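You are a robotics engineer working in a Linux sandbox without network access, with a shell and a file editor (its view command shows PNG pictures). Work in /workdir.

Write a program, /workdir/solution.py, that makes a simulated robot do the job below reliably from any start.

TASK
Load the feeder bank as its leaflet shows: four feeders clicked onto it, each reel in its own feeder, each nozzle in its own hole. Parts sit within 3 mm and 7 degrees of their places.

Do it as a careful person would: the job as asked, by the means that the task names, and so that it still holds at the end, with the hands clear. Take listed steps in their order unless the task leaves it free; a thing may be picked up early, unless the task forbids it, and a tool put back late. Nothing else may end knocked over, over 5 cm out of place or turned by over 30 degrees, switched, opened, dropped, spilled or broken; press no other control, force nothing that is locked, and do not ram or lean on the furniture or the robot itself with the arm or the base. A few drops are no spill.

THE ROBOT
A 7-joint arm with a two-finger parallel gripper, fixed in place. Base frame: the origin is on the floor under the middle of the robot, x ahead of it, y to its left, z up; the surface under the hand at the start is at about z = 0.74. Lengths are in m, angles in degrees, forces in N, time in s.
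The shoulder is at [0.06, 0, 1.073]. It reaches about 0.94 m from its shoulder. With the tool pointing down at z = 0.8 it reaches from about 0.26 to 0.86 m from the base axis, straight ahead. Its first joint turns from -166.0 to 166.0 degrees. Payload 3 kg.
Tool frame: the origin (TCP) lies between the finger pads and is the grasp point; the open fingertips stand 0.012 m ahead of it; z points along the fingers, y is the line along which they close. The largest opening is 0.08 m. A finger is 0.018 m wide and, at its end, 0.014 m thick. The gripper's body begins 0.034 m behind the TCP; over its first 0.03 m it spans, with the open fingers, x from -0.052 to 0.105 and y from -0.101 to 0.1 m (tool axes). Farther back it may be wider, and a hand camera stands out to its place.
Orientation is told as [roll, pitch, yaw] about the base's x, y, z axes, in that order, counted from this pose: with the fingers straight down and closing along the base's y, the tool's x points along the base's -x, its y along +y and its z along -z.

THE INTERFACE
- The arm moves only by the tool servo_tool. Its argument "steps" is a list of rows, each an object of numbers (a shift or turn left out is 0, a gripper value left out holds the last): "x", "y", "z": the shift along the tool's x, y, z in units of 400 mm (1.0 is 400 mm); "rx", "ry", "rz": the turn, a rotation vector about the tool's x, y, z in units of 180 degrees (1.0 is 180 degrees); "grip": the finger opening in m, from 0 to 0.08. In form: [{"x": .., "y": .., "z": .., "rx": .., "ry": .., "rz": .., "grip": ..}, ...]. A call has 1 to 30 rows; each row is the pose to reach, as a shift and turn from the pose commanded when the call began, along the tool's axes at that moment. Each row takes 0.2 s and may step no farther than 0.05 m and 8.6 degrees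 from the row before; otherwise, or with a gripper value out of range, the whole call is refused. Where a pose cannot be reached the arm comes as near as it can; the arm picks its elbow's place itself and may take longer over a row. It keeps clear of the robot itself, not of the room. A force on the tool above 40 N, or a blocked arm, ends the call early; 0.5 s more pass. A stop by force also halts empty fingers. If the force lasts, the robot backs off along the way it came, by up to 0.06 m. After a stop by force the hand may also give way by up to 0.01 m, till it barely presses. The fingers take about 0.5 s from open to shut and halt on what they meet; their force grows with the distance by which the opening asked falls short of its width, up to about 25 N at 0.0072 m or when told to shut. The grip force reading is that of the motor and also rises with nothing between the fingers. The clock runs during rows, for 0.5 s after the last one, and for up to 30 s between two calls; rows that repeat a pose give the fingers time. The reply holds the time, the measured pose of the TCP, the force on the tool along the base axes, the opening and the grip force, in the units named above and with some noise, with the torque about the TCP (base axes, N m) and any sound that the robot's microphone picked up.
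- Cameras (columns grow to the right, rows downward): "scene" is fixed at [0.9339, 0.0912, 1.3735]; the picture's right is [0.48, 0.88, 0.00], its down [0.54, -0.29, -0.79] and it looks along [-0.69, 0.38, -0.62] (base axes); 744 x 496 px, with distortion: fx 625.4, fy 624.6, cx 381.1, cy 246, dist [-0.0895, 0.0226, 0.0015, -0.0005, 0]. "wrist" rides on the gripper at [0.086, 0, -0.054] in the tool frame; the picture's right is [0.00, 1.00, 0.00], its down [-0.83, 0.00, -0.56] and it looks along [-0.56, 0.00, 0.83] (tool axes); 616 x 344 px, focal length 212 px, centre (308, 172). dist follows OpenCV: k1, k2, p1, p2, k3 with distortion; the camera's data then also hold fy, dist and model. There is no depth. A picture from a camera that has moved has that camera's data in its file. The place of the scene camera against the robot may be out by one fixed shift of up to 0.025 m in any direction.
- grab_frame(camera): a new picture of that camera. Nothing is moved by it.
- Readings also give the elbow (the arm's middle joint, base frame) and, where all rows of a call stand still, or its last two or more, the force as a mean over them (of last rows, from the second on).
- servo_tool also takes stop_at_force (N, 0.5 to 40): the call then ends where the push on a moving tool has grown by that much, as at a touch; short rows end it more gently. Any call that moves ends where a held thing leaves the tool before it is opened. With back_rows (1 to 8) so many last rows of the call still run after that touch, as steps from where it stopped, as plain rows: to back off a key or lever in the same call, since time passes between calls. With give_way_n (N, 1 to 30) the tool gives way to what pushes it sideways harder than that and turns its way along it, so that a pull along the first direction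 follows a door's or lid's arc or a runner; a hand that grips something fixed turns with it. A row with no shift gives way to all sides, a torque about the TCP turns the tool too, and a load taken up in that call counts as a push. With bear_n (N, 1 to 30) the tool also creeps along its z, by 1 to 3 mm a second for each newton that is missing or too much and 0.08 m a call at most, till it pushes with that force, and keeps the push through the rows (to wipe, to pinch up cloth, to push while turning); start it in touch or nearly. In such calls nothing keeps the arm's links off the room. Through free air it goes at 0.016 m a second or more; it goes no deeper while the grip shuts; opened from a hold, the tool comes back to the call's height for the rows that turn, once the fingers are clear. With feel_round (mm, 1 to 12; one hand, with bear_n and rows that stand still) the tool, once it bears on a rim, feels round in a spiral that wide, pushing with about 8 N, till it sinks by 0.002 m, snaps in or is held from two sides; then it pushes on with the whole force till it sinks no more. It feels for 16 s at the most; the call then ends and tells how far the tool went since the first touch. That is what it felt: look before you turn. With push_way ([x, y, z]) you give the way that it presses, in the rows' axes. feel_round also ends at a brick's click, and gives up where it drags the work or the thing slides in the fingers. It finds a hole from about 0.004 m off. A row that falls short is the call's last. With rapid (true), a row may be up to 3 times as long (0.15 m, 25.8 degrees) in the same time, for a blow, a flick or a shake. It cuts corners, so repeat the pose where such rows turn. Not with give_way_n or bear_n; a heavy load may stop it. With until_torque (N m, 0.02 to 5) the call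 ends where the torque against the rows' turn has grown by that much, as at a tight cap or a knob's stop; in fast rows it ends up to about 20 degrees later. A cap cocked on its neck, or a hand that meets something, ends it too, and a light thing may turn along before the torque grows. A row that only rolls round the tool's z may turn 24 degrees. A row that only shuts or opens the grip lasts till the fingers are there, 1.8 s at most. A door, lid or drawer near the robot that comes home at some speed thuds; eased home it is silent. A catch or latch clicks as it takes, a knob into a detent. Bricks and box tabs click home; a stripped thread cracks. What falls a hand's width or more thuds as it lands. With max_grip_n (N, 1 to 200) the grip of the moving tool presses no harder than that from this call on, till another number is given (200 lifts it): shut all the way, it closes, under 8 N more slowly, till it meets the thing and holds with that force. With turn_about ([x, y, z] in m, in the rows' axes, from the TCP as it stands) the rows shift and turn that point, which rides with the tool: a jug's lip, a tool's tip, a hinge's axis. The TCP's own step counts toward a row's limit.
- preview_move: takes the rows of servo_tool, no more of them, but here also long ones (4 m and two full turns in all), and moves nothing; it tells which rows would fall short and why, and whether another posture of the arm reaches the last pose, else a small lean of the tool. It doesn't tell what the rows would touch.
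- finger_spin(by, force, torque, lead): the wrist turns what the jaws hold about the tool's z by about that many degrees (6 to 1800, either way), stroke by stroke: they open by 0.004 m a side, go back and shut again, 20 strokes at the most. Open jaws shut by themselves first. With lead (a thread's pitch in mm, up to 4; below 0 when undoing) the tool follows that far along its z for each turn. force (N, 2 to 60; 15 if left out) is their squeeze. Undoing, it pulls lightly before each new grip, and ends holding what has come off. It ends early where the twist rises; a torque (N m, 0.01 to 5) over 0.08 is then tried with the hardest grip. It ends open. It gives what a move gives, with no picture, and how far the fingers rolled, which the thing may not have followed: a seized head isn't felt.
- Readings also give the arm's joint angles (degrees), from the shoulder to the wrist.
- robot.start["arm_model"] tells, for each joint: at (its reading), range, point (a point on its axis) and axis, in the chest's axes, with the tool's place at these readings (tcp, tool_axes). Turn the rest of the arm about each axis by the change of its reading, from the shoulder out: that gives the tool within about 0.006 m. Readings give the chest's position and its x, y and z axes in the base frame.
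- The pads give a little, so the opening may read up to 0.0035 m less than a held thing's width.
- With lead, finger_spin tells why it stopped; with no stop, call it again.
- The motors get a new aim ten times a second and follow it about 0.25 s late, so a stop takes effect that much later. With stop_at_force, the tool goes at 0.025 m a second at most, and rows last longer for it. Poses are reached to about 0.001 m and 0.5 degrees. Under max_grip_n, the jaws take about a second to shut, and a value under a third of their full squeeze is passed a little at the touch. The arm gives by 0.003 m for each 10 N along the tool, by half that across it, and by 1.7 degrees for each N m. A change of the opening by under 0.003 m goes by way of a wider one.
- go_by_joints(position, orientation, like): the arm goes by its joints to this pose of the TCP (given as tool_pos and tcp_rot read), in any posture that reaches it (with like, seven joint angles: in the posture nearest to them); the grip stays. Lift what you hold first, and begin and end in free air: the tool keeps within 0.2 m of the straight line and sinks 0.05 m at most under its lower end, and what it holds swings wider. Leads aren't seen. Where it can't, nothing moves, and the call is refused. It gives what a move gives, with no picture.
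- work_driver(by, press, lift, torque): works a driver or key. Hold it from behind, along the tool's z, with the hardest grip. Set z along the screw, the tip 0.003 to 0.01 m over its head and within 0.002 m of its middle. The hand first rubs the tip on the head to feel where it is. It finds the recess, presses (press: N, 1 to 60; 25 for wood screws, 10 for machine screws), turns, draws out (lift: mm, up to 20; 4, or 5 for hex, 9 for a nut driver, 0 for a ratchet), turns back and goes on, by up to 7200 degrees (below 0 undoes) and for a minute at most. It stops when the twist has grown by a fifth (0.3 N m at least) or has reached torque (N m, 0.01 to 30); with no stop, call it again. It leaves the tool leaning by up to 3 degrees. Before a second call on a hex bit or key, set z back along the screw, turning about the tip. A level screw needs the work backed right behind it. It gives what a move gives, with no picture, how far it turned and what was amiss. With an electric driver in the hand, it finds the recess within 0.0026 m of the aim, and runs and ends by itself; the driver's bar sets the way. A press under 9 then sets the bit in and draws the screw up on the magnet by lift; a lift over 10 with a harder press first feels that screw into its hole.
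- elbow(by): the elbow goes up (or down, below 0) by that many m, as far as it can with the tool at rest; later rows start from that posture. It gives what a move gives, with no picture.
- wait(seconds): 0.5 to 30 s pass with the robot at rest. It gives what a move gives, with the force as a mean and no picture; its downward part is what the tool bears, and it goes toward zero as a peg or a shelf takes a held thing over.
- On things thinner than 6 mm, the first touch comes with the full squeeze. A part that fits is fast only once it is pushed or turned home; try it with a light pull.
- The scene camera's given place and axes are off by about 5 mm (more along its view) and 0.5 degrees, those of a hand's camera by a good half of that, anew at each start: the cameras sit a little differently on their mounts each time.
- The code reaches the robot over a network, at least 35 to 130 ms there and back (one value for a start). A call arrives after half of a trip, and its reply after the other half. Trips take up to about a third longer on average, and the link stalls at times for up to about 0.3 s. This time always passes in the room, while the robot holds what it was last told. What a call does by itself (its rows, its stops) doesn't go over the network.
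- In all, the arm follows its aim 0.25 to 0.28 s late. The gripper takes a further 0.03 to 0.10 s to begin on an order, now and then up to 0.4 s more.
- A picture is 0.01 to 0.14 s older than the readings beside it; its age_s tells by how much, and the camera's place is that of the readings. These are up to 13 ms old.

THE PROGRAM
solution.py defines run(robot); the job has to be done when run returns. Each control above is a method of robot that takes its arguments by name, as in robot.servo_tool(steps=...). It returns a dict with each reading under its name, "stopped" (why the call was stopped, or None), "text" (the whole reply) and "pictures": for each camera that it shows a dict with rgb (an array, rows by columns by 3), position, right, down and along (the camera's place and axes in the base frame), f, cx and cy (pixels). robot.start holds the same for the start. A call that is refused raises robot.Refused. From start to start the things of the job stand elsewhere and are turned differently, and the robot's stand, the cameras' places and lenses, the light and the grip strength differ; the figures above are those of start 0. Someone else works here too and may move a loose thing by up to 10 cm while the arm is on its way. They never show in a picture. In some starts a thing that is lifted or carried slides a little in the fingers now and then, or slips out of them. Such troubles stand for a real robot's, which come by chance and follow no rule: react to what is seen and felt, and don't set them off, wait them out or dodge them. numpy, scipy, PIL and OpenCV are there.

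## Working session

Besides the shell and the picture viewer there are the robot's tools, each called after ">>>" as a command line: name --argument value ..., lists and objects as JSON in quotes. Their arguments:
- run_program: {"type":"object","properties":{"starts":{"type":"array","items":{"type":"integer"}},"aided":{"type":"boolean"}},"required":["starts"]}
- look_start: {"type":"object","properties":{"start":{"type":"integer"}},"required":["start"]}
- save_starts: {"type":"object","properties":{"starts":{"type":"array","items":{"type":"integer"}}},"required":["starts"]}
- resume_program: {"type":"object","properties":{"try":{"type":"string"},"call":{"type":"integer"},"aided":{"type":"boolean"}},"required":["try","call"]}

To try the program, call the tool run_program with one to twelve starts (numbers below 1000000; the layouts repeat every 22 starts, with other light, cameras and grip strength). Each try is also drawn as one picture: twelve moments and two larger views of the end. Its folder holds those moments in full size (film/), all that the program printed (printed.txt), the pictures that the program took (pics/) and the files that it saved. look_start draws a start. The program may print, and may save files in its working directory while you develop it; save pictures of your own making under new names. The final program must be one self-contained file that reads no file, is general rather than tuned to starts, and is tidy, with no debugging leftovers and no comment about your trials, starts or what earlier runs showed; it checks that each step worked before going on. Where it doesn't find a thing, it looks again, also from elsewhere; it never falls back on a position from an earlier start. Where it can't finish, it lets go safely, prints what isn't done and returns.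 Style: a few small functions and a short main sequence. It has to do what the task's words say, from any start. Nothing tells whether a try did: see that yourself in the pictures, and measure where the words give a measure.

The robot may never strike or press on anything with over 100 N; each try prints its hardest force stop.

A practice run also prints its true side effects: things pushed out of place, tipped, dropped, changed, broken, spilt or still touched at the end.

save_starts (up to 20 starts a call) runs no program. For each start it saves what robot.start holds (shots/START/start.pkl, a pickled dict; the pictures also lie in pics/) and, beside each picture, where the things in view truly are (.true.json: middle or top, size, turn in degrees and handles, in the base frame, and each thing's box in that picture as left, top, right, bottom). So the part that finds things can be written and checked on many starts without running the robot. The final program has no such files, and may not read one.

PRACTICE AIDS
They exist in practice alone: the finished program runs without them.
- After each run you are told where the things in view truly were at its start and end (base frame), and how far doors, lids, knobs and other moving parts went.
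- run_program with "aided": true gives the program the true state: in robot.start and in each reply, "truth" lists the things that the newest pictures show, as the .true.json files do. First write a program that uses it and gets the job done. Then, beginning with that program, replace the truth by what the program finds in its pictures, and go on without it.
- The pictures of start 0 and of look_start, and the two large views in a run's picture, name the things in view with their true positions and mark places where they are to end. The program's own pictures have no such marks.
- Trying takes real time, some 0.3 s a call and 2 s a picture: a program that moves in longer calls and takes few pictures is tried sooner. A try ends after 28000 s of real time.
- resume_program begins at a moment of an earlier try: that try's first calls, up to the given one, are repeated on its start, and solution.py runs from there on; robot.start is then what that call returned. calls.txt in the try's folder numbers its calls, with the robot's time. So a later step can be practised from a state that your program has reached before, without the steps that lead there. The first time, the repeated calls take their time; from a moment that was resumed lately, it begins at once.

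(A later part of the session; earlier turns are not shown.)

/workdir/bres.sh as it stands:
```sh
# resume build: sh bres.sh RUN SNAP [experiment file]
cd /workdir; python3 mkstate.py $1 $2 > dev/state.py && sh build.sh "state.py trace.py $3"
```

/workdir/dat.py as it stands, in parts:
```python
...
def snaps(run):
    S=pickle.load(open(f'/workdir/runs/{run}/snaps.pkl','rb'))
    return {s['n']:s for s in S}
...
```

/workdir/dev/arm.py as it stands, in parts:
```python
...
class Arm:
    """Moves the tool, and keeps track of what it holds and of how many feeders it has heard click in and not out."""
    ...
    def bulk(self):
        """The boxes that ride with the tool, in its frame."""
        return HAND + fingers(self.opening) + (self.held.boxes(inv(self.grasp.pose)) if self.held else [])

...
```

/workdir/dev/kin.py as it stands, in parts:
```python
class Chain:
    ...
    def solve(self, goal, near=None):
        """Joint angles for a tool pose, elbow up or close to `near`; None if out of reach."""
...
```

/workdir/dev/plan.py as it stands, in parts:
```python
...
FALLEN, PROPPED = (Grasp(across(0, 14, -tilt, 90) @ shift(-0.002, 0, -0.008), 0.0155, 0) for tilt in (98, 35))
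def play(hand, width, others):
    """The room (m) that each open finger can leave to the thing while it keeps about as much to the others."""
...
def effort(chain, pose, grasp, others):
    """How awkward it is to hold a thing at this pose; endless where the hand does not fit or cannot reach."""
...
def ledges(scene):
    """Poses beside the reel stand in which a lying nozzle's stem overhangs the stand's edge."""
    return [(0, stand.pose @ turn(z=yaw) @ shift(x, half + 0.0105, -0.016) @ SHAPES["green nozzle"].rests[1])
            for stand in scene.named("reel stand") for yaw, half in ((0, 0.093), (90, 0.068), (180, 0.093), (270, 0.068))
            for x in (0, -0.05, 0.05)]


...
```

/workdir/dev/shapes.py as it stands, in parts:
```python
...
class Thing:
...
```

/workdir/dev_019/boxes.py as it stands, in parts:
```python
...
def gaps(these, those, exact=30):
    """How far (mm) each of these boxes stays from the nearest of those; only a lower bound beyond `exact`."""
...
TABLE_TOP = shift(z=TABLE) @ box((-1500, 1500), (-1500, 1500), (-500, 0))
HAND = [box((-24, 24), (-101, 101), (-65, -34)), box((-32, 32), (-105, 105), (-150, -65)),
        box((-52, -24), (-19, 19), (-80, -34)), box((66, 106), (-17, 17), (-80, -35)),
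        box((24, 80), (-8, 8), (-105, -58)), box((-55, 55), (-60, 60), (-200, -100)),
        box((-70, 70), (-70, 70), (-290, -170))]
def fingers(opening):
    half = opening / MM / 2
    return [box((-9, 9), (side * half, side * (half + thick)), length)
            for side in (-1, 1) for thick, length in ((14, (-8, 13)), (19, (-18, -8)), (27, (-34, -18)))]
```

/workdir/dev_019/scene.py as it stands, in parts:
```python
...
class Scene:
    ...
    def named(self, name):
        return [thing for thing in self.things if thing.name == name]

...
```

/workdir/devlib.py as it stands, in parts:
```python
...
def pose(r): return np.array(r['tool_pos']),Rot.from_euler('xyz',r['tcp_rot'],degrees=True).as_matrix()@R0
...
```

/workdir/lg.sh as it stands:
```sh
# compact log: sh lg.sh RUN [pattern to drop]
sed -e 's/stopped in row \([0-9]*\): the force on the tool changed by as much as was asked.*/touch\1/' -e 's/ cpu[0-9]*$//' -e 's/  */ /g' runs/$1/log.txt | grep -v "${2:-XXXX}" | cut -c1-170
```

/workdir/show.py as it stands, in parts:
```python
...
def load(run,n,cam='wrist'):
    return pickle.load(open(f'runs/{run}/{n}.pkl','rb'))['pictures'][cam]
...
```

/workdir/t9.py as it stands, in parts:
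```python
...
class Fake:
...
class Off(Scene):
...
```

```bash
cd /workdir && cat dev/trace.py mkstate.py dat.py t9.py slides.py; cat dev/explib.py; ls v | head -80; ls runs
```

```text
# ---- development tracing (not part of the final program)
import pickle, time, traceback, functools
_log = open("log.txt", "w"); _st = {"t": 0, "n": 0, "truth": [], "snaps": []}
def _L(*a): print(f"{_st['n']:4d} {_st['t']:6.1f}", *a, file=_log, flush=True)
def _v(x, d=1): return "[" + " ".join(f"{v:.{d}f}" for v in np.ravel(x)) + "]"
def _p(P): return _v(P[:3, 3] * 1000) + f" yaw{heading(P[:3, 1]) - 90:.1f} up{_v(P[2, :3], 2)}"
def _true(thing):
    key = {"feeder": "tape feeder", "reel": "mini reel", "nozzle": "placer nozzle", "bank": "feeder bank"}.get(thing.kind, thing.name)
    c = apply(thing.pose, {"feeder": [0, 0, .019], "nozzle": [0, 0, .016], "bank": [0, 0, -.011]}.get(thing.kind, [0, 0, 0]))
    ts = [t for t in _st["truth"] if t["name"] == key]
    if not ts: return ""
    t = min(ts, key=lambda t: np.linalg.norm(t["centre"] - c))
    return f"TRUE{_v((t['centre'] - c) @ thing.pose[:3, :3] * 1000)} yaw{t['yaw']} tilt{t['tilt']}"
class _Spy:
    def __init__(s, r): s.r, s.start, s.Refused = r, r.start, r.Refused
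    def __getattr__(s, name):
        def call(**k):
            _st["n"] += 1
            try: g = getattr(s.r, name)(**k)
            except s.Refused as e: _L("REFUSED", name, str(e)[:200]); raise
            _st["t"] = g.get("t", _st["t"])
            if name == "grab_frame":
                _st["truth"] = g.get("truth", []); _st["pic"] = g["pictures"]["wrist"]; return g
            heard = re.findall("heard.*", g["text"]); F = np.linalg.norm(g["force"])
            off = np.abs(np.subtract(k["like"], g["joint angles"])).max() if "like" in k else 0
            if heard or g["stopped"] or F > 4.5 or "bear_n" in k or off > 12:
                _L("   .", name[:5], _v(np.array(g["tool_pos"]) * 1000), "F", _v(g["force"]), "w", g["gripper_width"], heard, re.sub("stopped in row (.*): the force on the tool changed by as much.*", r"touch\1", g["stopped"] or "")[:80], f"posture off {off:.0f}" if off > 12 else "")
            return g
        return call
def _wrap(owner, name, before=None, after=None):
    f = owner[name] if isinstance(owner, dict) else getattr(owner, name)
    def g(*a, **k):
        if before: before(*a, **k)
        try: r = f(*a, **k)
        except Trouble as e:
            if not hasattr(e, "told"): e.told = 1; _L("TROUBLE", name, e, [x.name for x in traceback.extract_tb(e.__traceback__) if x.name != "g"])
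            raise
        if after: after(r, *a, **k)
        return r
    owner.__setitem__(name, g) if isinstance(owner, dict) else setattr(owner, name, g)
def _move(tag):
    def f(scene, m):
        g = m.grasp.pose; H = m.thing.pose @ g; G = m.goal @ g
        _L(tag, m.thing.name, f"cost {m.cost:.1f} w{m.grasp.width * 1000:.0f} g{_v(g[:3, 3] * 1000, 0)} lean {np.degrees(np.arccos(min(1, -H[2, 2]))):.0f}/{np.degrees(np.arccos(min(1, -G[2, 2]))):.0f} to", _v(m.goal[:3, 3] * 1000, 0), f"cpu{time.process_time():.0f}")
    return f
_fit0 = fit
def fit(thing, views, *a, **k):
    P = thing.pose; r = _fit0(thing, views, *a, **k)
    if len(views) == 1:
        E = inv(P) @ thing.pose; _L("   fit", thing.name, "hand" if "frame" in k else "", f"{r:.2f}/{thing.in_view}", _v(E[:3, 3] * 1000), _v(rotvec(E)), _true(thing))
    return r
def _snapped(view, scene):
    _st["snaps"].append(dict(n=_st["n"], pic={k: v for k, v in _st["pic"].items() if k != "rgb"}, jpg=cv2.imencode(".png", _st["pic"]["rgb"])[1], hand=scene.arm.pose, opening=scene.arm.opening,
        things=[(t.name, t.pose) for t in scene.things], truth=_st["truth"], mat=scene.mat, mount=scene.mount))
def _surveyed(r, scene):
    _L("SURVEY", len(scene.views), "views; missing", scene.missing(), f"cpu{time.process_time():.0f}", *[f"{t.name[:3]}{t.kind[0]}:{t.support:.2f}" for t in scene.things])
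    pickle.dump(dict(things=[(t.name, t.pose) for t in scene.things], mat=scene.map.window("mat", 0, 0, 0).copy(), corner=scene.map.corner,
        start={**scene.arm.robot.start, "pictures": {"wrist": {k: v for k, v in scene.arm.robot.start["pictures"]["wrist"].items() if k != "rgb"}}}), open(f"world{_st['n']:04d}.pkl", "wb"))
_wrap(globals(), "mount", _move("MOUNT")); _wrap(globals(), "set_aside", _move("ASIDE")); _wrap(globals(), "prop_up", _move("PROP")); _wrap(globals(), "fill"); _wrap(globals(), "free_nozzles")
_wrap(globals(), "secure", lambda s: s.arm.clicks != 4 and len(seated(s)) >= 4 and _L("SECURE clicks", s.arm.clicks, "done", len(seated(s))))
_wrap(globals(), "let_go", lambda s: _L("LET GO", s.arm.held and s.arm.held.name))
_wrap(Scene, "snap", None, _snapped); _wrap(Scene, "survey", None, _surveyed)
_wrap(Scene, "calibrate", None, lambda r, s: _L("mount", _v(s.mount[:3, 3] * 1000), _v(rotvec(s.mount), 2), "bank", _p(s.bank.pose), f"{s.bank.support:.2f}"))
_run = run
def _resumed(scene, arm):
    scene.things = [Thing(n, np.array(P)) for n, P in STATE["things"]]; scene.bank = scene.named("bank")[0]
    scene.mount, scene.mat, scene.calibrated = np.array(STATE["mount"]), np.array(STATE["mat"]), True
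    arm.clicks = sum(t.kind == "feeder" for t in seated(scene).values())
def run(robot):
    spy = _Spy(robot)
    if "STATE" in globals():
        spy.start = {**STATE["start"], **robot.start, "pictures": STATE["start"]["pictures"]}; _wrap(Scene, "__init__", None, lambda r, s, a: _resumed(s, a))
    try: (experiment if "experiment" in globals() else _run)(spy)
    finally: _L("END", f"cpu{time.process_time():.0f}"); pickle.dump(_st["snaps"], open("snaps.pkl", "wb"))
from dat import *
def state(run,n):
    s=snaps(run)[n]; w=wload(run,int(sorted(glob.glob(f'/workdir/runs/{run}/world*'))[0][-8:-4]))
    st={k:w['start'][k] for k in ('arm_model','chest position','chest axes','pictures')}
    conv=lambda o: {k:conv(v) for k,v in o.items()} if isinstance(o,dict) else np.asarray(o).tolist()
    return f"\nSTATE={dict(start=conv(st),things=[(n,P.tolist()) for n,P in s['things']],mount=s['mount'].tolist(),mat=s['mat'].tolist(),hand=s['hand'].tolist())!r}\n"
if __name__=='__main__': print(state(sys.argv[1],int(sys.argv[2])))
import pickle,glob,time,sys,numpy as np
for f in 'geo boxes kin arm shapes see scene plan job'.split(): exec(compile(open(f'/workdir/dev/{f}.py').read(),f,'exec'))
np.set_printoptions(precision=2,suppress=True,linewidth=200)
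def runs(pat='008_*'): return sorted(glob.glob('/workdir/runs/'+pat),key=lambda r:int(r.split('start')[-1]))
def data(r): return pickle.load(open(r+'/data.pkl','rb'))
def TP(t,top=False): return shift(t['centre'][0],t['centre'][1],t['foot_top_z'][1] if top else t['centre'][2])@turn(z=t['yaw'])
def named(d,n): return [t for t in d['truth'] if t['name']==n]
def tool_of(r):
    T=shift(*r['tool_pos']); T[:3,:3]=Rotation.from_euler('xyz',r['tcp_rot'],degrees=True).as_matrix(); return T@DOWN
def mount0(start):
    p=start['pictures']['wrist']; C=shift(*p['position']); C[:3,:3]=np.transpose([p[a] for a in('right','down','along')]); return inv(tool_of(start))@C
def views(d):
    mat=mat_colour(d['views'][1][1]['rgb']); V={}
    for n,p,r in d['views']:
        V[n]=View(p,tool_of(r),r['gripper_width'],mount0(d['start']),mat); V[n].rgb=p['rgb']
    return V
def draw(view,things,s=2,others=(),reach=1.5):
    im=cv2.resize((255*(view.rgb[...,::-1]/255.)**.8).astype('u1'),None,fx=s,fy=s,interpolation=cv2.INTER_CUBIC)
    im[cv2.resize(np.isnan(view.images['light']).astype('u1'),None,fx=s,fy=s,interpolation=0)>0]//=2
    for t in things:
        r=edges(t,view,[b for o in list(things)+list(others) if o is not t for b in o.boxes()],reach*MM)
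        for p,row in zip(view.project(r[:,:3]),r):
            ok=abs(row[6])<max(row[8],MM) and row[7]>.4
            cv2.circle(im,tuple((((p+.5)*s-.5)*16).astype(int).tolist()),14,(255,0,255) if ok else (0,255,255),-1,cv2.LINE_AA,4)
    return im
def show(ims,out,cols=2):
    ims=list(ims)
    while len(ims)%cols: ims.append(ims[0]*0)
    cv2.imwrite(out,np.vstack([np.hstack(ims[k:k+cols]) for k in range(0,len(ims),cols)]))
def calib(d,V):
    S=[v for n,v in V.items() if n[:2] in('s0','s1') or n[0]=='c']
    t=Thing('bank',TP(named(d,'feeder bank')[0],1))
    fit(t,S,[],FLAT,10,(5,5,8,.5,.5,.5)); fit(t,S,[],FLAT,3,(5,5,8,.5,.5,.5))
    M=inv(S[0].hand)@S[0].pose
    for v in V.values(): v.pose=v.hand@M
    return t
def truths(d):
    out=[]
    R=named(d,'mini reel'); R=sorted(R,key=lambda t:(inv(TP(R[0]))@TP(t))[0,3])
    for t,n in zip(R,('white','yellow','blue','red')): out.append((n+' reel',TP(t)))
    for t in named(d,'placer nozzle'): out.append(('nozzle',TP(t)@shift(z=-.016)))
    for t in named(d,'tape feeder'): out.append(('feeder',TP(t)@shift(y=.001,z=-.019) if t['tilt']<20 else TP(t)))
    for n in('feeder stand','reel stand'): out+=[(n,TP(t,1)) for t in named(d,n)]
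    for t in d['truth']:
        if 'leaflet' in t['name']: out.append(('leaflet',shift(*t['centre'][:2],.74)@turn(z=t['yaw'])@shift(y=-.0965)))
    return out
def err(T,t):
    c=[P for n,P in T if n in t.name and (n!='feeder' or t.name=='feeder')]
    if not c: return np.zeros(4)+999
    P=min(c,key=lambda P:np.linalg.norm((P-t.pose)[:3,3])); E=inv(P)@t.pose
    return np.r_[E[:3,3]*1000,(heading(E[:3,1])-90+90)%180-90]
def world(d,V):
    S=[v for n,v in V.items() if n[:2] in('s0','s1') or n[0]=='c']; bank=calib(d,V); T=truths(d); things=[bank]
    for n,P in T:
        if n=='nozzle':
            c=[Thing(k+' nozzle',P) for k in('green','orange')]; things.append(max(c,key=lambda t:fit(t,S,[])))
        elif n=='feeder' and P[2,2]>.9 and abs(P[2,3]-.753)>.0004 and P[2,3]<.7526:
            c=[Thing(n,shift(*P[:2,3],.74)@turn(z=heading(P[:3,0])+y+e)@SHAPES[n].rests[k]@shift(z=-.019)) for y in(0,180) for k,e in((1,-7),(2,7),(1,7),(2,-7))]
            things.append(max(c,key=lambda t:fit(t,S,[],(20,20,2,5,5,15))))
        else: things.append(Thing(n,P))
    return things
def rest_of(things,t): return [b for x in things if x is not t for b in x.boxes()]
def snaps(run):
    S=pickle.load(open(f'/workdir/runs/{run}/snaps.pkl','rb'))
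    return {s['n']:s for s in S}
def sview(s,mount=None):
    rgb=cv2.imdecode(s['jpg'],1); v=View(dict(s['pic'],rgb=rgb),s['hand'],s['opening'],s['mount'] if mount is None else mount,s['mat']); v.rgb=rgb
    return v
def sthings(s): return [Thing(*t) for t in s['things']]
def wload(run,n): 
    w=pickle.load(open(f'/workdir/runs/{run}/world{n:04d}.pkl','rb')); w['things']=[Thing(*t) for t in w['things']]; return w
# kinematic dry run on stored worlds
from dat import *
warnings.simplefilter('ignore')
import dat
class Fake:
    Refused=KeyError
    def __init__(s,start): s.start=start; s.T=tool_of(start); s.q=start['joint angles']; s.w=.08; s.n=0; s.heard=''; s.width=0; s.top=0
    def rep(s):
        s.n+=1; h,s.heard=s.heard,''
        return {'tool_pos':s.T[:3,3],'tcp_rot':Rotation.from_matrix((s.T@DOWN)[:3,:3]).as_euler('xyz',degrees=True),'gripper_width':s.w,'force':[0,0,0],'joint angles':s.q,'stopped':None,'text':h}
    def go_by_joints(s,position,orientation,like): s.T=tool_of({'tool_pos':position,'tcp_rot':orientation}); s.q=like; s.top=max(s.top,position[2]); return s.rep()
    def servo_tool(s,steps,**k):
        r=steps[-1]
        if 'grip' in r: s.w=r['grip'] or s.width
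        if 'stop_at_force' in k: s.T=shift(z=-.004)@s.T
        else: s.T=s.T@shift(*[.4*r.get(a,0) for a in 'xyz'])
        return s.rep()
class M:
    CELL=Map.CELL
    def window(s,*a): return s.mat
class Off(Scene):
    def snap(s): return None
    def confirm(s,t,v,slack=0): return t.pose
dat.regard=lambda *a:None
def desc(m):
    g=m.grasp.pose; H=m.thing.pose@g; G=m.goal@g
    return f"{m.thing.name[:3]}{m.thing.kind[0]} c{m.cost:.1f} w{m.grasp.width*1000:.0f} g{np.round(g[:3,3]*1000).astype(int).tolist()} lean{np.degrees(np.arccos(min(1,-H[2,2]))):.0f}/{np.degrees(np.arccos(min(1,-G[2,2]))):.0f}".replace(', ',',')
def dry(f,verbose=False):
    w=pickle.load(open(f,'rb')); R=Fake(w['start']); s=Off(Arm(R)); s.things=[Thing(*t) for t in w['things']]; s.bank=s.named('bank')[0]
    s.map=M(); s.map.mat=w['mat']; s.map.corner=w['corner']; log=[]; t0=[time.time()]; T0=time.time()
    def wrap(f0,tag):
        def f(scene,m):
            R.width=m.grasp.width; dt=time.time()-t0[0]; R.top=0; d=desc(m)
            try: f0(scene,m)
            finally:
                if verbose or tag or m.cost>2.5 or dt>5: log.append(tag+d+f' {dt:.0f}s h{R.top:.2f}')
                t0[0]=time.time()
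        return f
    dat.mount=wrap(mount,''); dat.set_aside=wrap(set_aside,'ASIDE '); dat.prop_up=wrap(prop_up,'PROP ')
    done=set()
    try:
        s.arm.travel(overhead(.6,heading(s.bank.middle())),[UNSEEN])
        free_nozzles(s)
        for i in range(10): i in seated(s) or fill(s,i)
        log.append('press '+' '.join((lambda m:'none' if m is None else f'{m.cost:.1f}')(plan(s,t,[(0,t.pose)],grasps=PRESSES)) for t in s.named('feeder')))
        s.arm.clicks=3
    except Trouble as e: log.append(f'TROUBLE {e}')
    print(f[-6:-4],f'{time.time()-T0:.0f}s {R.n} calls',*log,sep='\n    ',flush=True)
if __name__=='__main__':
    for f in sorted(glob.glob('v/w??.pkl'))[int(sys.argv[1])::2]:
        if len(sys.argv)<3 or f[-6:-4] in sys.argv[2:]: dry(f,len(sys.argv)>2)
import re,glob,sys,numpy as np
for f in sorted(glob.glob(f'runs/{sys.argv[1]}*/log.txt')):
    for l in open(f):
        m=re.search(r'fit (.*) hand (\S+) \[(.*?)\] \[(.*?)\] TRUE\[(.*?)\] yaw(\S+) tilt(\d+)',l)
        if m:
            a,r,t=[np.array(m[k].split(),float) for k in(3,4,5)]; tilt=int(m[7]); tilt=min(tilt,abs(90-tilt))
            if np.abs(a+t).max()>1.8 or tilt>1 or np.abs(a).max()>1.8: print(f[5:-8],l[:4],m[1],m[2],'fit',a,r,'true',(a+t).round(1),tilt)

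import pickle
_log=open('log.txt','w')
def V(x,d=1): return "["+" ".join(f"{v:.{d}f}" for v in np.ravel(x))+"]"
class Spy:
    def __init__(s,r): s.r,s.Refused=r,r.Refused; s.start={**STATE['start'],**r.start,'pictures':STATE['start']['pictures']}; s.n=0; s.ref=np.eye(4); s.heard=[]; s.last=r.start
    def __getattr__(s,name):
        def call(**k):
            g=getattr(s.r,name)(**k); s.n+=1
            if name!='grab_frame': s.last=g; s.heard+=re.findall('heard: (.*)',g['text'])
            else: s.truth=g.get('truth',[]); s.pic=g['pictures']['wrist']
            return g
        return call
def setup(robot):
    spy=Spy(robot); arm=Arm(spy); sc=Scene(arm)
    sc.things=[Thing(n,np.array(P)) for n,P in STATE['things']]; sc.bank=sc.named('bank')[0]; sc.mount=np.array(STATE['mount']); sc.mat=np.array(STATE['mat']); sc.calibrated=True; spy.rot=np.eye(4)
    def L(tag):
        g=spy.last; R=spy.ref[:3,:3]; E=inv(spy.ref)@arm.pose
        print(f"{spy.n:3d} {tag:10s} t{g['t']:.1f} p{V(E[:3,3]*1000)} r{V(rotvec(E@inv(spy.rot)))} F{V(arm.force@R)} M{V(np.array(g['wrist_torque'])@R,2)} w{g['gripper_width']*1000:.1f}",spy.heard or '',(g['stopped'] or '')[:60],file=_log,flush=True); spy.heard=[]
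    def T(name,P):
        spy.grab_frame(camera='wrist'); ts=[t for t in spy.truth if t['name']==name]
        if ts: t=min(ts,key=lambda t:np.linalg.norm(t['centre']-P[:3,3])); print('      truth',t['centre'],t['yaw'],t['tilt'],t['foot_top_z'],file=_log,flush=True)
    return spy,arm,sc,L,T
a.png
b.png
c.png
d.png
list.txt
sc0.png
sc12.png
sc16.png
sc4.png
sc8.png
w22.pkl
w23.pkl
w24.pkl
w27.pkl
w29.pkl
w30.pkl
w31.pkl
w33.pkl
w38.pkl
w40.pkl
w42.pkl
w43.pkl
003_start1
004_start1
005_start1
006_start1
007_start0
007_start1
007_start10
007_start2
007_start3
007_start4
007_start5
007_start6
007_start7
007_start8
007_start9
008_start22
008_start23
008_start24
008_start27
008_start29
008_start30
008_start31
008_start33
008_start38
008_start40
008_start42
008_start43
009_start0
010_start0
011_start0
012_start0
013_start3
014_start21
014_start3
015_start3
016_start3
017_start3
018_start3
019_start44
019_start45
019_start46
019_start47
019_start48
019_start49
019_start50
019_start51
020_start47
021_start45
022_start47
```

```bash
cd /workdir && sh lg.sh 019_start44 'XXXX' | tail -90; ls runs/019_start44 | head -30
```

```text
 34 52.3 mount [90.2 -2.2 -59.8] [-26.73 -26.75 87.21] bank [365.2 506.9 761.7] yaw0.0 up[0.00 0.00 1.00] 0.92
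 55 106.2 SURVEY 15 views; missing [] cpu126 leal:0.62 banb:0.92 rees:0.58 whir:0.75 blur:0.63 yelr:0.72 redr:0.62 gren:0.68 oran:0.86 fees:0.57 feef:0.50 feef:0.47 feef:
 55 106.2 ASIDE orange nozzle cost 2.7 w8 g[0 0 34] lean 1/0 to [475 347 740]
 62 145.7 fit orange nozzle 0.58/29 [-0.1 -0.1 0.0] [-0.0 0.0 -0.0] TRUE[0.4 -0.6 -0.2] yaw79.0 tilt0
 78 162.6 fit orange nozzle hand 0.43/13 [-0.1 0.3 -0.3] [0.7 0.0 -0.0] TRUE[0.1 0.6 0.3] yaw-71.0 tilt1
 89 174.2 . servo [475.3 346.7 774.5] F [-0.6 1.0 0.4] w 0.0077 [] touch14
 96 179.5 fit orange nozzle 0.60/29 [-0.4 -0.3 0.0] [0.0 0.0 -0.0] TRUE[0.1 0.8 -0.0] yaw-71.0 tilt0
 96 179.5 MOUNT feeder cost 0.9 w18 g[0 -5 41] lean 0/0 to [347 520 762]
 102 187.2 fit feeder 0.53/272 [-0.4 -0.0 0.1] [0.0 0.0 0.6] TRUE[-0.7 -0.6 0.2] yaw-1.0 tilt0
 115 199.9 fit feeder hand 0.63/118 [0.3 -0.3 -0.7] [-0.1 0.1 0.1] TRUE[-0.5 -0.6 0.2] yaw0.0 tilt0
 116 201.0 fit bank 0.89/132 [0.4 0.2 -0.2] [-0.0 0.0 0.0] TRUE[-0.6 -0.0 0.5] yaw0.0 tilt0
 123 208.8 . servo [347.2 515.4 803.3] F [0.0 1.0 0.7] w 0.0178 ['heard: snap'] touch12
 130 214.5 fit feeder 0.56/275 [0.0 0.5 0.1] [-0.0 0.0 0.0] TRUE[-0.2 -0.3 0.3] yaw0.0 tilt0
 130 214.5 MOUNT feeder cost 1.3 w18 g[0 -5 41] lean 0/0 to [383 520 762]
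 133 218.9 fit feeder 0.50/275 [-0.5 0.0 0.1] [0.0 0.0 0.5] TRUE[-0.6 -0.6 0.2] yaw-1.0 tilt0
 148 233.6 fit feeder hand 0.60/112 [0.2 0.5 0.2] [0.5 0.1 0.1] TRUE[-0.0 -1.0 -0.2] yaw0.0 tilt1
 149 234.7 fit bank 0.87/115 [0.6 -0.1 -0.1] [-0.0 -0.0 0.0] TRUE[-0.8 0.3 0.5] yaw0.0 tilt0
 157 243.6 . servo [383.4 515.0 802.7] F [-0.7 -0.4 0.4] w 0.0179 ['heard: snap'] touch12
 159 245.8 . servo [383.3 515.1 802.8] F [0.7 -0.2 -0.3] w 0.0218 ['heard: pop'] 
 164 249.1 fit feeder 0.57/275 [-0.0 0.4 0.1] [0.0 0.0 0.0] TRUE[-0.2 -0.2 0.3] yaw0.0 tilt0
 164 249.1 SECURE clicks 1 done [0, 1]
 170 257.4 . servo [382.7 480.3 820.5] F [1.0 -0.5 0.7] w 0.0001 [] touch13
 179 267.6 . servo [347.0 480.3 820.5] F [-0.7 0.3 0.6] w 0.0001 ['heard: snap'] touch14
 182 270.2 MOUNT feeder cost 0.4 w18 g[0 -5 41] lean 0/0 to [311 520 762]
 185 273.1 fit feeder 0.55/274 [-0.5 0.2 0.1] [0.0 0.0 0.5] TRUE[-0.7 -0.2 0.3] yaw-1.0 tilt0
 200 289.2 fit feeder hand 0.65/113 [0.1 0.5 -0.0] [0.7 0.1 0.0] TRUE[0.4 -0.5 0.3] yaw0.0 tilt0
 201 290.2 fit bank 0.79/82 [-0.4 0.3 -0.0] [-0.0 0.0 0.3] TRUE[0.2 -0.2 0.4] yaw0.0 tilt0
 208 298.1 . servo [310.7 515.1 802.7] F [-0.5 -0.5 1.3] w 0.0177 ['heard: snap'] touch12
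 210 300.3 . servo [310.8 515.1 802.6] F [1.0 -1.0 0.5] w 0.0218 ['heard: pop'] 
 215 303.6 fit feeder 0.59/273 [-0.1 0.2 0.1] [0.0 0.0 -0.1] TRUE[-0.1 -1.0 0.3] yaw0.0 tilt0
 215 303.6 SECURE clicks 2 done [0, 1, 2]
 221 311.5 . servo [311.4 479.3 820.2] F [-0.4 -1.2 1.6] w 0.0 [] touch13
 230 321.3 . servo [347.3 479.4 820.3] F [-1.0 -2.1 1.9] w 0.0 ['heard: snap'] touch12
 233 323.9 MOUNT feeder cost 3.2 w18 g[0 -45 41] lean 0/0 to [419 520 762]
 236 329.2 fit feeder 0.55/278 [-0.6 -0.0 0.0] [0.0 0.0 0.5] TRUE[-0.7 -1.0 0.3] yaw-1.0 tilt0
 252 345.5 fit feeder hand 0.46/63 [0.1 -1.8 -1.4] [-1.5 0.0 0.1] TRUE[-1.0 -0.5 -0.6] yaw0.0 tilt2
 253 346.5 fit bank 0.72/85 [0.3 -0.0 -0.0] [0.0 0.0 0.1] TRUE[-0.5 0.1 0.4] yaw0.0 tilt0
 261 354.6 . servo [419.1 474.6 803.4] F [-0.3 1.0 -1.3] w 0.0178 ['heard: snap'] touch9
 263 356.5 . servo [418.9 474.8 802.2] F [0.6 -0.1 -0.6] w 0.0221 ['heard: pop'] 
 268 359.8 fit feeder 0.58/277 [-0.1 -0.2 0.1] [-0.0 0.0 0.2] TRUE[-0.1 -0.6 0.2] yaw0.0 tilt0
 268 359.8 SECURE clicks 3 done [0, 1, 2, 3]
 274 367.9 . servo [419.0 479.8 820.5] F [0.2 -0.6 1.5] w 0.0 [] touch14
 283 378.0 . servo [383.1 480.2 820.2] F [-0.5 -0.6 2.6] w 0.0 ['heard: snap'] touch13
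 286 380.6 MOUNT white reel cost 0.1 w11 g[0 0 41] lean 0/0 to [347 541 824]
 289 383.6 fit white reel 0.66/63 [0.3 0.7 0.0] [-0.0 0.0 0.2] TRUE[-0.4 0.2 -0.0] yaw8.0 tilt1
 305 398.8 fit bank 0.50/20 [-0.2 -0.2 0.0] [-0.0 -0.0 -0.2] TRUE[-0.0 -0.7 0.4] yaw0.0 tilt0
 315 409.3 . servo [346.6 540.9 865.2] F [0.0 0.2 -0.1] w 0.0109 [] touch14
 322 414.5 fit white reel 0.42/60 [0.2 -0.9 0.0] [-0.0 -0.0 -0.4] TRUE[-0.3 -0.3 0.3] yaw0.0 tilt3
 322 414.5 MOUNT blue reel cost 0.3 w11 g[0 0 41] lean 0/0 to [311 541 824]
 325 418.2 fit blue reel 0.54/63 [1.5 0.4 0.0] [-0.0 -0.0 0.3] TRUE[-0.6 0.2 -0.1] yaw8.0 tilt1
 344 437.9 fit bank 0.57/25 [-0.3 0.2 -0.0] [-0.0 -0.0 -0.2] TRUE[0.1 -1.1 0.4] yaw0.0 tilt0
 354 448.9 . servo [310.8 541.7 865.4] F [0.4 0.6 0.7] w 0.0111 [] touch16
 361 454.2 fit blue reel 0.50/60 [-0.0 -0.5 0.0] [-0.0 0.0 -0.3] TRUE[-0.1 -0.7 0.3] yaw0.0 tilt3
 361 454.2 MOUNT yellow reel cost 0.1 w11 g[0 0 41] lean 0/0 to [419 541 824]
 364 458.1 fit yellow reel 0.66/62 [0.9 -1.5 0.0] [-0.0 0.0 0.1] TRUE[0.0 1.6 -0.1] yaw8.0 tilt1
 379 473.1 fit bank 0.51/20 [-0.1 -0.4 0.0] [-0.0 0.0 -0.0] TRUE[-0.1 -0.5 0.4] yaw0.0 tilt0
 389 484.0 . servo [419.0 540.7 864.9] F [0.5 -0.1 1.1] w 0.011 [] touch16
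 396 489.2 fit yellow reel 0.65/60 [0.3 -2.1 -0.0] [-0.0 0.0 -0.3] TRUE[-0.4 0.9 0.3] yaw0.0 tilt5
 396 489.2 MOUNT red reel cost 0.4 w11 g[0 0 41] lean 0/0 to [383 541 824]
 400 493.6 fit red reel 0.50/63 [1.6 -0.1 0.0] [-0.0 0.0 0.8] TRUE[0.1 0.1 0.0] yaw8.0 tilt1
 418 511.4 fit bank 0.45/16 [-0.0 0.5 -0.0] [-0.0 0.0 0.2] TRUE[-0.2 -1.3 0.4] yaw0.0 tilt0
 428 522.2 . servo [383.5 541.4 865.3] F [0.1 -0.3 0.6] w 0.0109 [] touch14
 435 527.2 fit red reel 0.67/60 [0.6 -2.8 0.0] [-0.0 -0.0 -0.1] TRUE[-0.7 1.6 0.3] yaw0.0 tilt3
 435 527.2 MOUNT green nozzle cost 1.4 w8 g[3 -1 36] lean 20/20 to [341 428 751]
 440 533.0 fit green nozzle 0.54/32 [-0.1 0.5 -0.0] [0.0 0.0 -0.0] TRUE[0.6 -0.2 -0.2] yaw84.0 tilt0
 454 546.9 fit green nozzle hand 0.43/17 [1.1 -0.2 0.2] [-0.1 -0.3 -0.0] TRUE[-0.9 0.2 -0.7] yaw99.0 tilt1
 455 547.8 fit bank 0.77/74 [-0.3 0.3 0.0] [-0.0 0.0 0.1] TRUE[0.1 -1.2 0.3] yaw0.0 tilt0
 462 554.8 . servo [340.8 424.5 788.7] F [-0.9 -0.9 0.7] w 0.0076 [] touch6
 469 560.2 fit green nozzle 0.53/27 [-1.0 0.3 0.0] [0.0 -0.0 0.0] TRUE[1.8 -0.7 0.5] yaw99.0 tilt0
 469 560.2 MOUNT orange nozzle cost 0.8 w8 g[0 0 34] lean 0/0 to [389 428 752]
 474 566.6 fit orange nozzle 0.52/30 [0.4 0.5 0.0] [0.0 0.0 -0.0] TRUE[-0.3 0.3 -0.0] yaw-71.0 tilt0
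 485 578.9 . go_by [388.8 428.0 870.4] F [0.5 -0.2 -0.2] w 0.0001 ['heard: thud'] the held thing left the tool; the commanded pose is now the measured one 
 485 578.9 TROUBLE mount the orange nozzle is not between the fingers ['mount', 'bring', 'travel', 'jump', 'note']
 485 578.9 LET GO None
 507 606.5 SURVEY 6 views; missing [] cpu179 banb:0.76 leal:0.73 fees:0.62 rees:0.63 feef:0.48 feef:0.47 feef:0.46 feef:0.44 whir:0.55 blur:0.67 yelr:0.65 redr:0.58 gren:
 507 606.5 ASIDE orange nozzle cost 8.8 w16 g[-0 9 14] lean 41/41 to [191 557 753]
 513 644.2 fit orange nozzle 0.42/32 [-0.2 -0.1 -0.4] [0.0 -0.9 0.3] TRUE[-0.2 0.2 -0.7] yaw163.0 tilt90
 518 648.7 TROUBLE set_aside a pose is out of reach ['set_aside', 'pick', 'enter', 'creep', 'jump']
 518 648.7 LET GO None
 520 652.7 TROUBLE survey the hand cannot be raised ['survey', 'look_from', 'travel', 'raised']
 520 652.7 LET GO None
 522 656.6 TROUBLE survey the hand cannot be raised ['survey', 'look_from', 'travel', 'raised']
 522 656.6 LET GO None
 524 660.6 TROUBLE survey the way is blocked ['survey', 'look_from', 'travel']
 524 660.6 LET GO None
 526 664.4 TROUBLE survey the way is blocked ['survey', 'look_from', 'travel']
 526 664.4 LET GO None
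 528 668.3 TROUBLE survey the way is blocked ['survey', 'look_from', 'travel']
 528 668.3 LET GO None
 529 671.2 END
calls.txt
film
film.png
log.txt
pics
printed.txt
snaps.pkl
solution.py
world0055.pkl
world0507.pkl
```

```bash
cd /workdir && python3 -c "
from dat import *
print(list(snaps('019_start44'))[-12:])"; sed -n 480,510p runs/019_start44/calls.txt | cut -c1-120; sh bres.sh 019_start44 474 && wc solution.py
```

```text
[435, 440, 454, 469, 474, 493, 495, 497, 503, 505, 507, 513]
480 571.8 s go_by_joints
481 572.6 s go_by_joints
482 573.8 s servo_tool
483 575.8 s servo_tool
484 576.9 s go_by_joints
485 578.9 s go_by_joints
486 581.7 s servo_tool
487 583.1 s servo_tool
488 584.2 s go_by_joints
489 585.2 s go_by_joints
490 586.1 s go_by_joints
491 588.0 s go_by_joints
492 588.8 s go_by_joints
493 588.9 s grab_frame
494 590.7 s go_by_joints
495 590.7 s grab_frame
496 593.2 s go_by_joints
497 593.2 s grab_frame
498 595.9 s go_by_joints
499 597.5 s go_by_joints
500 599.2 s go_by_joints
501 600.8 s go_by_joints
502 602.4 s go_by_joints
503 602.5 s grab_frame
504 604.2 s go_by_joints
505 604.3 s grab_frame
506 606.5 s go_by_joints
507 606.5 s grab_frame
508 638.6 s servo_tool
509 640.2 s go_by_joints
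510 641.6 s go_by_joints
 1136  7418 62080 solution.py
```

>>> resume_program --try "019_start44" --call 492 --aided true

```text
start 44: the program ran to its end; ended at 725 s after 69 calls; force stops 0; side effects: none; picture: runs/023_start44/film.png
truly, at the start (base frame, m): feeder bank middle [0.365, 0.507, 0.751], turned 0.0 degrees; mini reel middle [0.594, 0.543, 0.793], turned 8.0 degrees; mini reel middle [0.527, 0.534, 0.793], turned 8.0 degrees; mini reel middle [0.628, 0.547, 0.793], turned 8.0 degrees; mini reel middle [0.561, 0.538, 0.793], turned 8.0 degrees; placer nozzle middle [0.603, 0.408, 0.756], turned 84.0 degrees; placer nozzle middle [0.326, 0.628, 0.756], turned 79.0 degrees; tape feeder middle [0.148, 0.395, 0.772], turned -1.0 degrees; tape feeder middle [0.182, 0.394, 0.772], turned -1.0 degrees; tape feeder middle [0.216, 0.394, 0.772], turned -1.0 degrees; tape feeder middle [0.25, 0.393, 0.772], turned -1.0 degrees; feeder stand middle [0.199, 0.394, 0.746], turned -1.0 degrees
truly, at the end (base frame, m): feeder bank middle [0.365, 0.506, 0.751], turned 0.0 degrees; mini reel middle [0.311, 0.54, 0.824], turned 0.0 degrees; mini reel middle [0.347, 0.54, 0.824], turned 0.0 degrees; mini reel middle [0.383, 0.54, 0.824], turned 0.0 degrees; mini reel middle [0.419, 0.54, 0.824], turned 0.0 degrees; placer nozzle middle [0.341, 0.428, 0.768], turned 99.0 degrees; placer nozzle middle [0.416, 0.38, 0.748], turned 154.0 degrees; tape feeder middle [0.419, 0.519, 0.781], turned 0.0 degrees; tape feeder middle [0.383, 0.519, 0.781], turned 0.0 degrees; tape feeder middle [0.311, 0.52, 0.781], turned 0.0 degrees; tape feeder middle [0.347, 0.52, 0.781], turned 0.0 degrees; reel stand middle [0.582, 0.509, 0.751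], turned 8.0 degrees; feeder stand middle [0.199, 0.394, 0.746], turned -1.0 degrees
Looking again: no orange nozzle can be taken to its place.
Looking again: no orange nozzle can be taken to its place.
Looking again: no orange nozzle can be taken to its place.
Not in place: orange nozzle.
```

View /workdir/runs/023_start44/film.png

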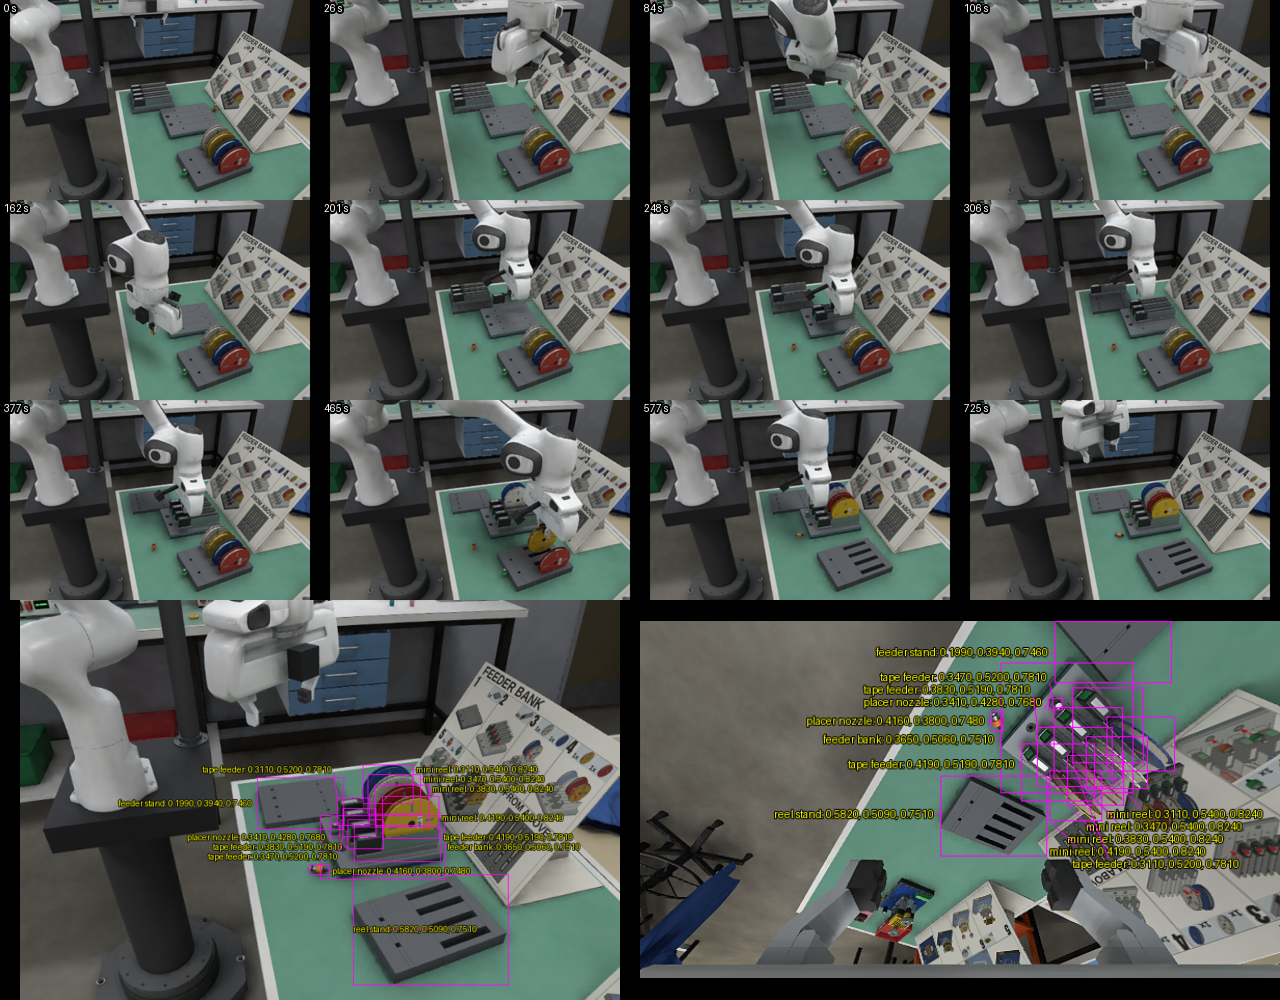

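```bash
cd /workdir && sh lg.sh 023_start44; ls runs/023_start44; cat > t23.py <<'E'
from t9 import *
import glob
f=sorted(glob.glob('runs/023_start44/world*'))[0]
w=pickle.load(open(f,'rb')); R=Fake(w['start']); s=Off(Arm(R)); s.things=[Thing(*t) for t in w['things']]; s.bank=s.named('bank')[0]
t=s.named('orange nozzle')[0]; print(t.pose)
o=s.bulk(t); ch=s.arm.chain
print(effort(ch,t.pose,FALLEN,o)); H=t.pose@FALLEN.pose; print(H)
print(gaps([H@p for p in fingers(FALLEN.width)],[TABLE_TOP]), gaps([H@p for p in HAND],o+[TABLE_TOP]), play(H,FALLEN.width,o), ch.solve(H))
print([round(effort(ch,g,FALLEN,o),1) for _,g in ledges(s)])
E
python3 t23.py
```

```text
 17 602.8 SURVEY 6 views; missing [] cpu22 banb:0.76 leal:0.73 fees:0.64 rees:0.64 feef:0.49 feef:0.48 feef:0.44 feef:0.44 whir:0.56 blur:0.69 yelr:0.65 redr:0.56 gren:0.
 17 602.8 TROUBLE fill no orange nozzle can be taken to its place ['fill']
 17 602.8 LET GO None
 40 651.3 SURVEY 6 views; missing [] cpu39 banb:0.77 leal:0.76 fees:0.63 rees:0.63 feef:0.50 feef:0.49 feef:0.45 feef:0.44 whir:0.61 blur:0.66 yelr:0.69 redr:0.55 gren:0.
 40 651.3 TROUBLE fill no orange nozzle can be taken to its place ['fill']
 40 651.3 LET GO None
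 63 695.9 SURVEY 6 views; missing [] cpu57 banb:0.76 leal:0.75 fees:0.64 rees:0.62 feef:0.50 feef:0.49 feef:0.45 feef:0.44 whir:0.52 blur:0.65 yelr:0.67 redr:0.60 gren:0.
 63 695.9 TROUBLE fill no orange nozzle can be taken to its place ['fill']
 63 695.9 LET GO None
 69 725.1 END
calls.txt
film
film.png
log.txt
pics
printed.txt
snaps.pkl
solution.py
world0017.pkl
world0040.pkl
world0063.pkl
[[ 0.92 -0.03 -0.39  0.42]
 [-0.39 -0.08 -0.92  0.39]
 [-0.    1.   -0.09  0.75]
 [ 0.    0.    0.    1.  ]]
inf
[[-0.39 -0.92 -0.03  0.42]
 [-0.92  0.39 -0.05  0.38]
 [ 0.05  0.   -1.    0.76]
 [ 0.    0.    0.    1.  ]]
[ 3.07 24.02 33.97  3.22 24.19 34.17] [-3.18 12.5   1.64 55.03 52.36 29.22 51.15] 0.007 [ 47.28  31.63  -0.22 127.88  -1.65  23.48 -18.28]
[np.float64(2.4), inf, inf, np.float64(1.8), np.float64(1.0), np.float64(2.3), np.float64(3.1), np.float64(3.0), np.float64(3.2), np.float64(1.5), inf, np.float64(0.0)]
```

```bash
cd /workdir && grep -H -B3 "left the tool" runs/*/log.txt | sed -e 's/  */ /g' | cut -c1-190 | head -40; grep -l "thud" runs/*/log.txt
```

```text
runs/012_start0/log.txt- truth [0.382, 0.54, 0.824] 0.0 5 [0.77, 0.878]
runs/012_start0/log.txt-ndown t170.1 z0.7754 F[-0.4, -0.2, 0.7] w0.0303 err [ 0.3 -0.4 -3.4] [-0.2 0.1 -0.1] stop=stopped in row 9: the force on the tool changed by []
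runs/012_start0/log.txt-shut t171.3 z0.7754 F[0.1, 0.3, 0.2] w0.008 err [ 0.3 -0.3 -3.4] [-0.2 0.1 -0.1] stop= []
runs/012_start0/log.txt:lift t173.3 z0.8754 F[0.0, -1.2, 1.8] w0.0 stop=stopped in row 7: the held thing left the tool; th []
--
runs/015_start3/log.txt- truth [0.595, 0.074, 0.781] -44.0 0 [0.754, 0.808]
runs/015_start3/log.txt-198 in t682.5 p[-0.3 1.1 14.1] r[-0.3 -0.5 -0.3] F[-1.6 -0.3 8.3] M[-0.02 -0.19 -0.01] w23.8 ['snap'] 
runs/015_start3/log.txt-199 shut t683.7 p[-1.2 1.0 14.6] r[-0.5 0.1 -0.1] F[-5.2 -1.0 10.4] M[0.02 0.06 0.08] w1.5 ['pop'] 
runs/015_start3/log.txt:200 lift t686.0 p[-0.4 0.1 16.2] r[-0.6 0.1 -0.3] F[0.6 -0.0 0.2] M[-0.03 0.03 0.02] w0.0 stopped in row 9: the held thing left the tool; the commande
--
runs/019_start44/log.txt- 469 560.2 fit green nozzle 0.53/27 [-1.0 0.3 0.0] [0.0 -0.0 0.0] TRUE[1.8 -0.7 0.5] yaw99.0 tilt0
runs/019_start44/log.txt- 469 560.2 MOUNT orange nozzle cost 0.8 w8 g[0 0 34] lean 0/0 to [389 428 752] cpu152
runs/019_start44/log.txt- 474 566.6 fit orange nozzle 0.52/30 [0.4 0.5 0.0] [0.0 0.0 -0.0] TRUE[-0.3 0.3 -0.0] yaw-71.0 tilt0
runs/019_start44/log.txt: 485 578.9 . go_by [388.8 428.0 870.4] F [0.5 -0.2 -0.2] w 0.0001 ['heard: thud'] the held thing left the tool; the commanded pose is now the measured one 
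--
runs/019_start49/log.txt- 72 161.2 . go_by [193.4 342.6 870.3] F [0.5 0.3 -0.9] w 0.0359 ['heard: thud'] 
runs/019_start49/log.txt- 72 161.2 TROUBLE set_aside the feeder is not between the fingers ['set_aside', 'bring', 'travel', 'creep', 'jump', 'note']
runs/019_start49/log.txt- 72 161.2 LET GO None
runs/019_start49/log.txt: 73 162.3 . servo [193.1 342.1 873.5] F [0.5 0.2 1.1] w 0.0 [] stopped in row 3: the held thing left the tool; the commanded pose is now the measured one 
runs/019_start44/log.txt
runs/019_start49/log.txt
```

```bash
cd /workdir && sh lg.sh 019_start49 'fit bank' | sed -n 1,30p; sed -n 60,74p runs/019_start49/calls.txt; tail -5 runs/012_start0/log.txt | cut -c1-200
```

```text
 34 57.6 mount [83.9 2.1 -52.0] [-26.94 -27.14 87.25] bank [461.0 489.7 761.9] yaw-1.6 up[-0.00 0.00 1.00] 0.88
 55 115.0 SURVEY 15 views; missing [] cpu99 leal:0.65 banb:0.88 fees:0.60 rees:0.62 feef:0.49 feef:0.44 feef:0.44 feef:0.69 whir:0.63 blur:0.61 yelr:0.72 redr:0.61 gren:0
 55 115.0 ASIDE feeder cost 5.0 w45 g[-12 -36 22] lean 19/72 to [391 322 816]
 61 148.6 fit feeder 0.64/182 [0.1 2.1 1.3] [1.1 -0.0 -0.0] TRUE[0.1 -0.2 0.1] yaw-56.0 tilt90
 72 161.2 . go_by [193.4 342.6 870.3] F [0.5 0.3 -0.9] w 0.0359 ['heard: thud'] 
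 72 161.2 TROUBLE set_aside the feeder is not between the fingers ['set_aside', 'bring', 'travel', 'creep', 'jump', 'note']
 72 161.2 LET GO None
 73 162.3 . servo [193.1 342.1 873.5] F [0.5 0.2 1.1] w 0.0 [] stopped in row 3: the held thing left the tool; the commanded pose is now the measured one 
 112 243.4 SURVEY 12 views; missing [] cpu171 banb:0.84 leal:0.71 fees:0.72 rees:0.71 feef:0.48 feef:0.45 feef:0.43 feef:0.61 whir:0.64 blur:0.64 yelr:0.69 redr:0.56 gren
 112 243.4 ASIDE feeder cost 6.9 w45 g[-11 -36 22] lean 7/85 to [473 299 816]
 119 272.1 fit feeder 0.63/177 [0.1 1.3 1.4] [2.2 -0.1 -0.2] TRUE[-0.6 0.4 -0.4] yaw17.0 tilt90
 134 290.3 fit feeder hand 0.41/97 [2.8 -1.3 -0.5] [0.0 -0.0 -4.0] TRUE[-3.8 1.5 -0.7] yaw86.0 tilt90
 145 302.9 . servo [450.2 288.6 852.6] F [0.9 -0.6 -1.2] w 0.0462 [] touch14
 152 308.8 fit feeder 0.43/160 [1.9 -0.0 -0.9] [-0.0 0.9 0.0] TRUE[-1.6 0.0 -0.3] yaw86.0 tilt90
 152 308.8 MOUNT feeder cost 1.7 w18 g[0 -5 41] lean 75/15 to [443 503 762]
 166 327.6 fit feeder 0.49/280 [-2.2 -0.1 0.2] [0.0 2.5 -0.0] TRUE[-0.2 0.1 -0.5] yaw86.0 tilt90
 183 347.6 fit feeder hand 0.68/124 [-0.1 0.1 -2.1] [-0.4 0.1 0.0] TRUE[-0.2 -0.1 1.3] yaw-2.0 tilt0
 191 358.1 . servo [442.9 497.5 803.9] F [-1.2 0.6 0.9] w 0.0181 ['heard: snap'] touch15
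 198 364.9 fit feeder 0.68/272 [-0.3 -0.1 0.0] [-0.0 0.0 0.2] TRUE[-0.1 0.2 0.1] yaw-2.0 tilt0
 198 364.9 MOUNT feeder cost 1.7 w18 g[0 -5 41] lean 0/0 to [479 502 762]
 201 370.2 fit feeder 0.63/252 [-0.4 -0.2 0.0] [0.0 -0.0 0.2] TRUE[-0.4 -0.3 -0.2] yaw0.0 tilt0
 216 387.4 fit feeder hand 0.63/113 [0.0 0.2 -1.3] [-0.2 0.0 -0.0] TRUE[-0.3 -0.4 1.4] yaw-2.0 tilt1
 224 396.9 . servo [479.0 496.5 803.6] F [0.5 -0.4 -2.0] w 0.018 ['heard: snap'] touch9
 226 398.9 . servo [478.9 496.4 801.3] F [-0.7 0.0 -0.6] w 0.0221 ['heard: pop'] 
 231 402.5 fit feeder 0.68/273 [-0.3 -0.0 0.1] [-0.0 -0.0 0.1] TRUE[0.0 0.2 0.0] yaw-2.0 tilt0
 231 402.5 SECURE clicks 1 done [0, 1]
 237 411.6 . servo [478.2 461.8 820.2] F [-0.5 0.4 0.2] w 0.0002 [] touch14
 246 422.2 . servo [442.0 463.2 820.4] F [-1.0 0.0 1.3] w 0.0002 [] touch12
 249 425.0 MOUNT feeder cost 1.3 w18 g[0 -5 41] lean 0/0 to [407 504 762]
 252 428.3 fit feeder 0.62/254 [-0.6 -0.2 0.1] [0.0 0.0 0.9] TRUE[0.0 -0.6 -0.0] yaw0.0 tilt0
60 148.6 s go_by_joints
61 148.7 s grab_frame
62 149.9 s go_by_joints
63 150.8 s go_by_joints
64 151.6 s go_by_joints
65 152.6 s go_by_joints
66 153.4 s go_by_joints
67 154.3 s go_by_joints
68 155.2 s go_by_joints
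69 157.0 s servo_tool
70 159.0 s servo_tool
71 160.2 s go_by_joints
72 161.2 s go_by_joints
73 162.3 s servo_tool
74 163.8 s servo_tool
   truth [0.326, 0.628, 0.756] 79.0 0 [0.74, 0.772]
pull t212.5 z0.778 F[0.6, 0.3, -1.1] w0.0001 err [-0.7  1.2 16. ] [ 0.1  0.1 -0.2] stop= ['stops so far: 3, the hardest at 40 N']
bear t214.1 z0.7744 F[-0.6, -3.1, 9.9] w0.0002 err [-0.5  1.  19.6] [-0.   0.  -0.1] stop= ['stops so far: 3, the hardest at 40 N']
open t216.1 z0.7744 F[0.3, -0.1, 0.5] w0.0201 err [-0.1  1.  19.6] [ 0.1  0.1 -0.2] stop= ['stops so far: 3, the hardest at 40 N']
   truth [0.326, 0.628, 0.756] 79.0 0 [0.74, 0.772]
```

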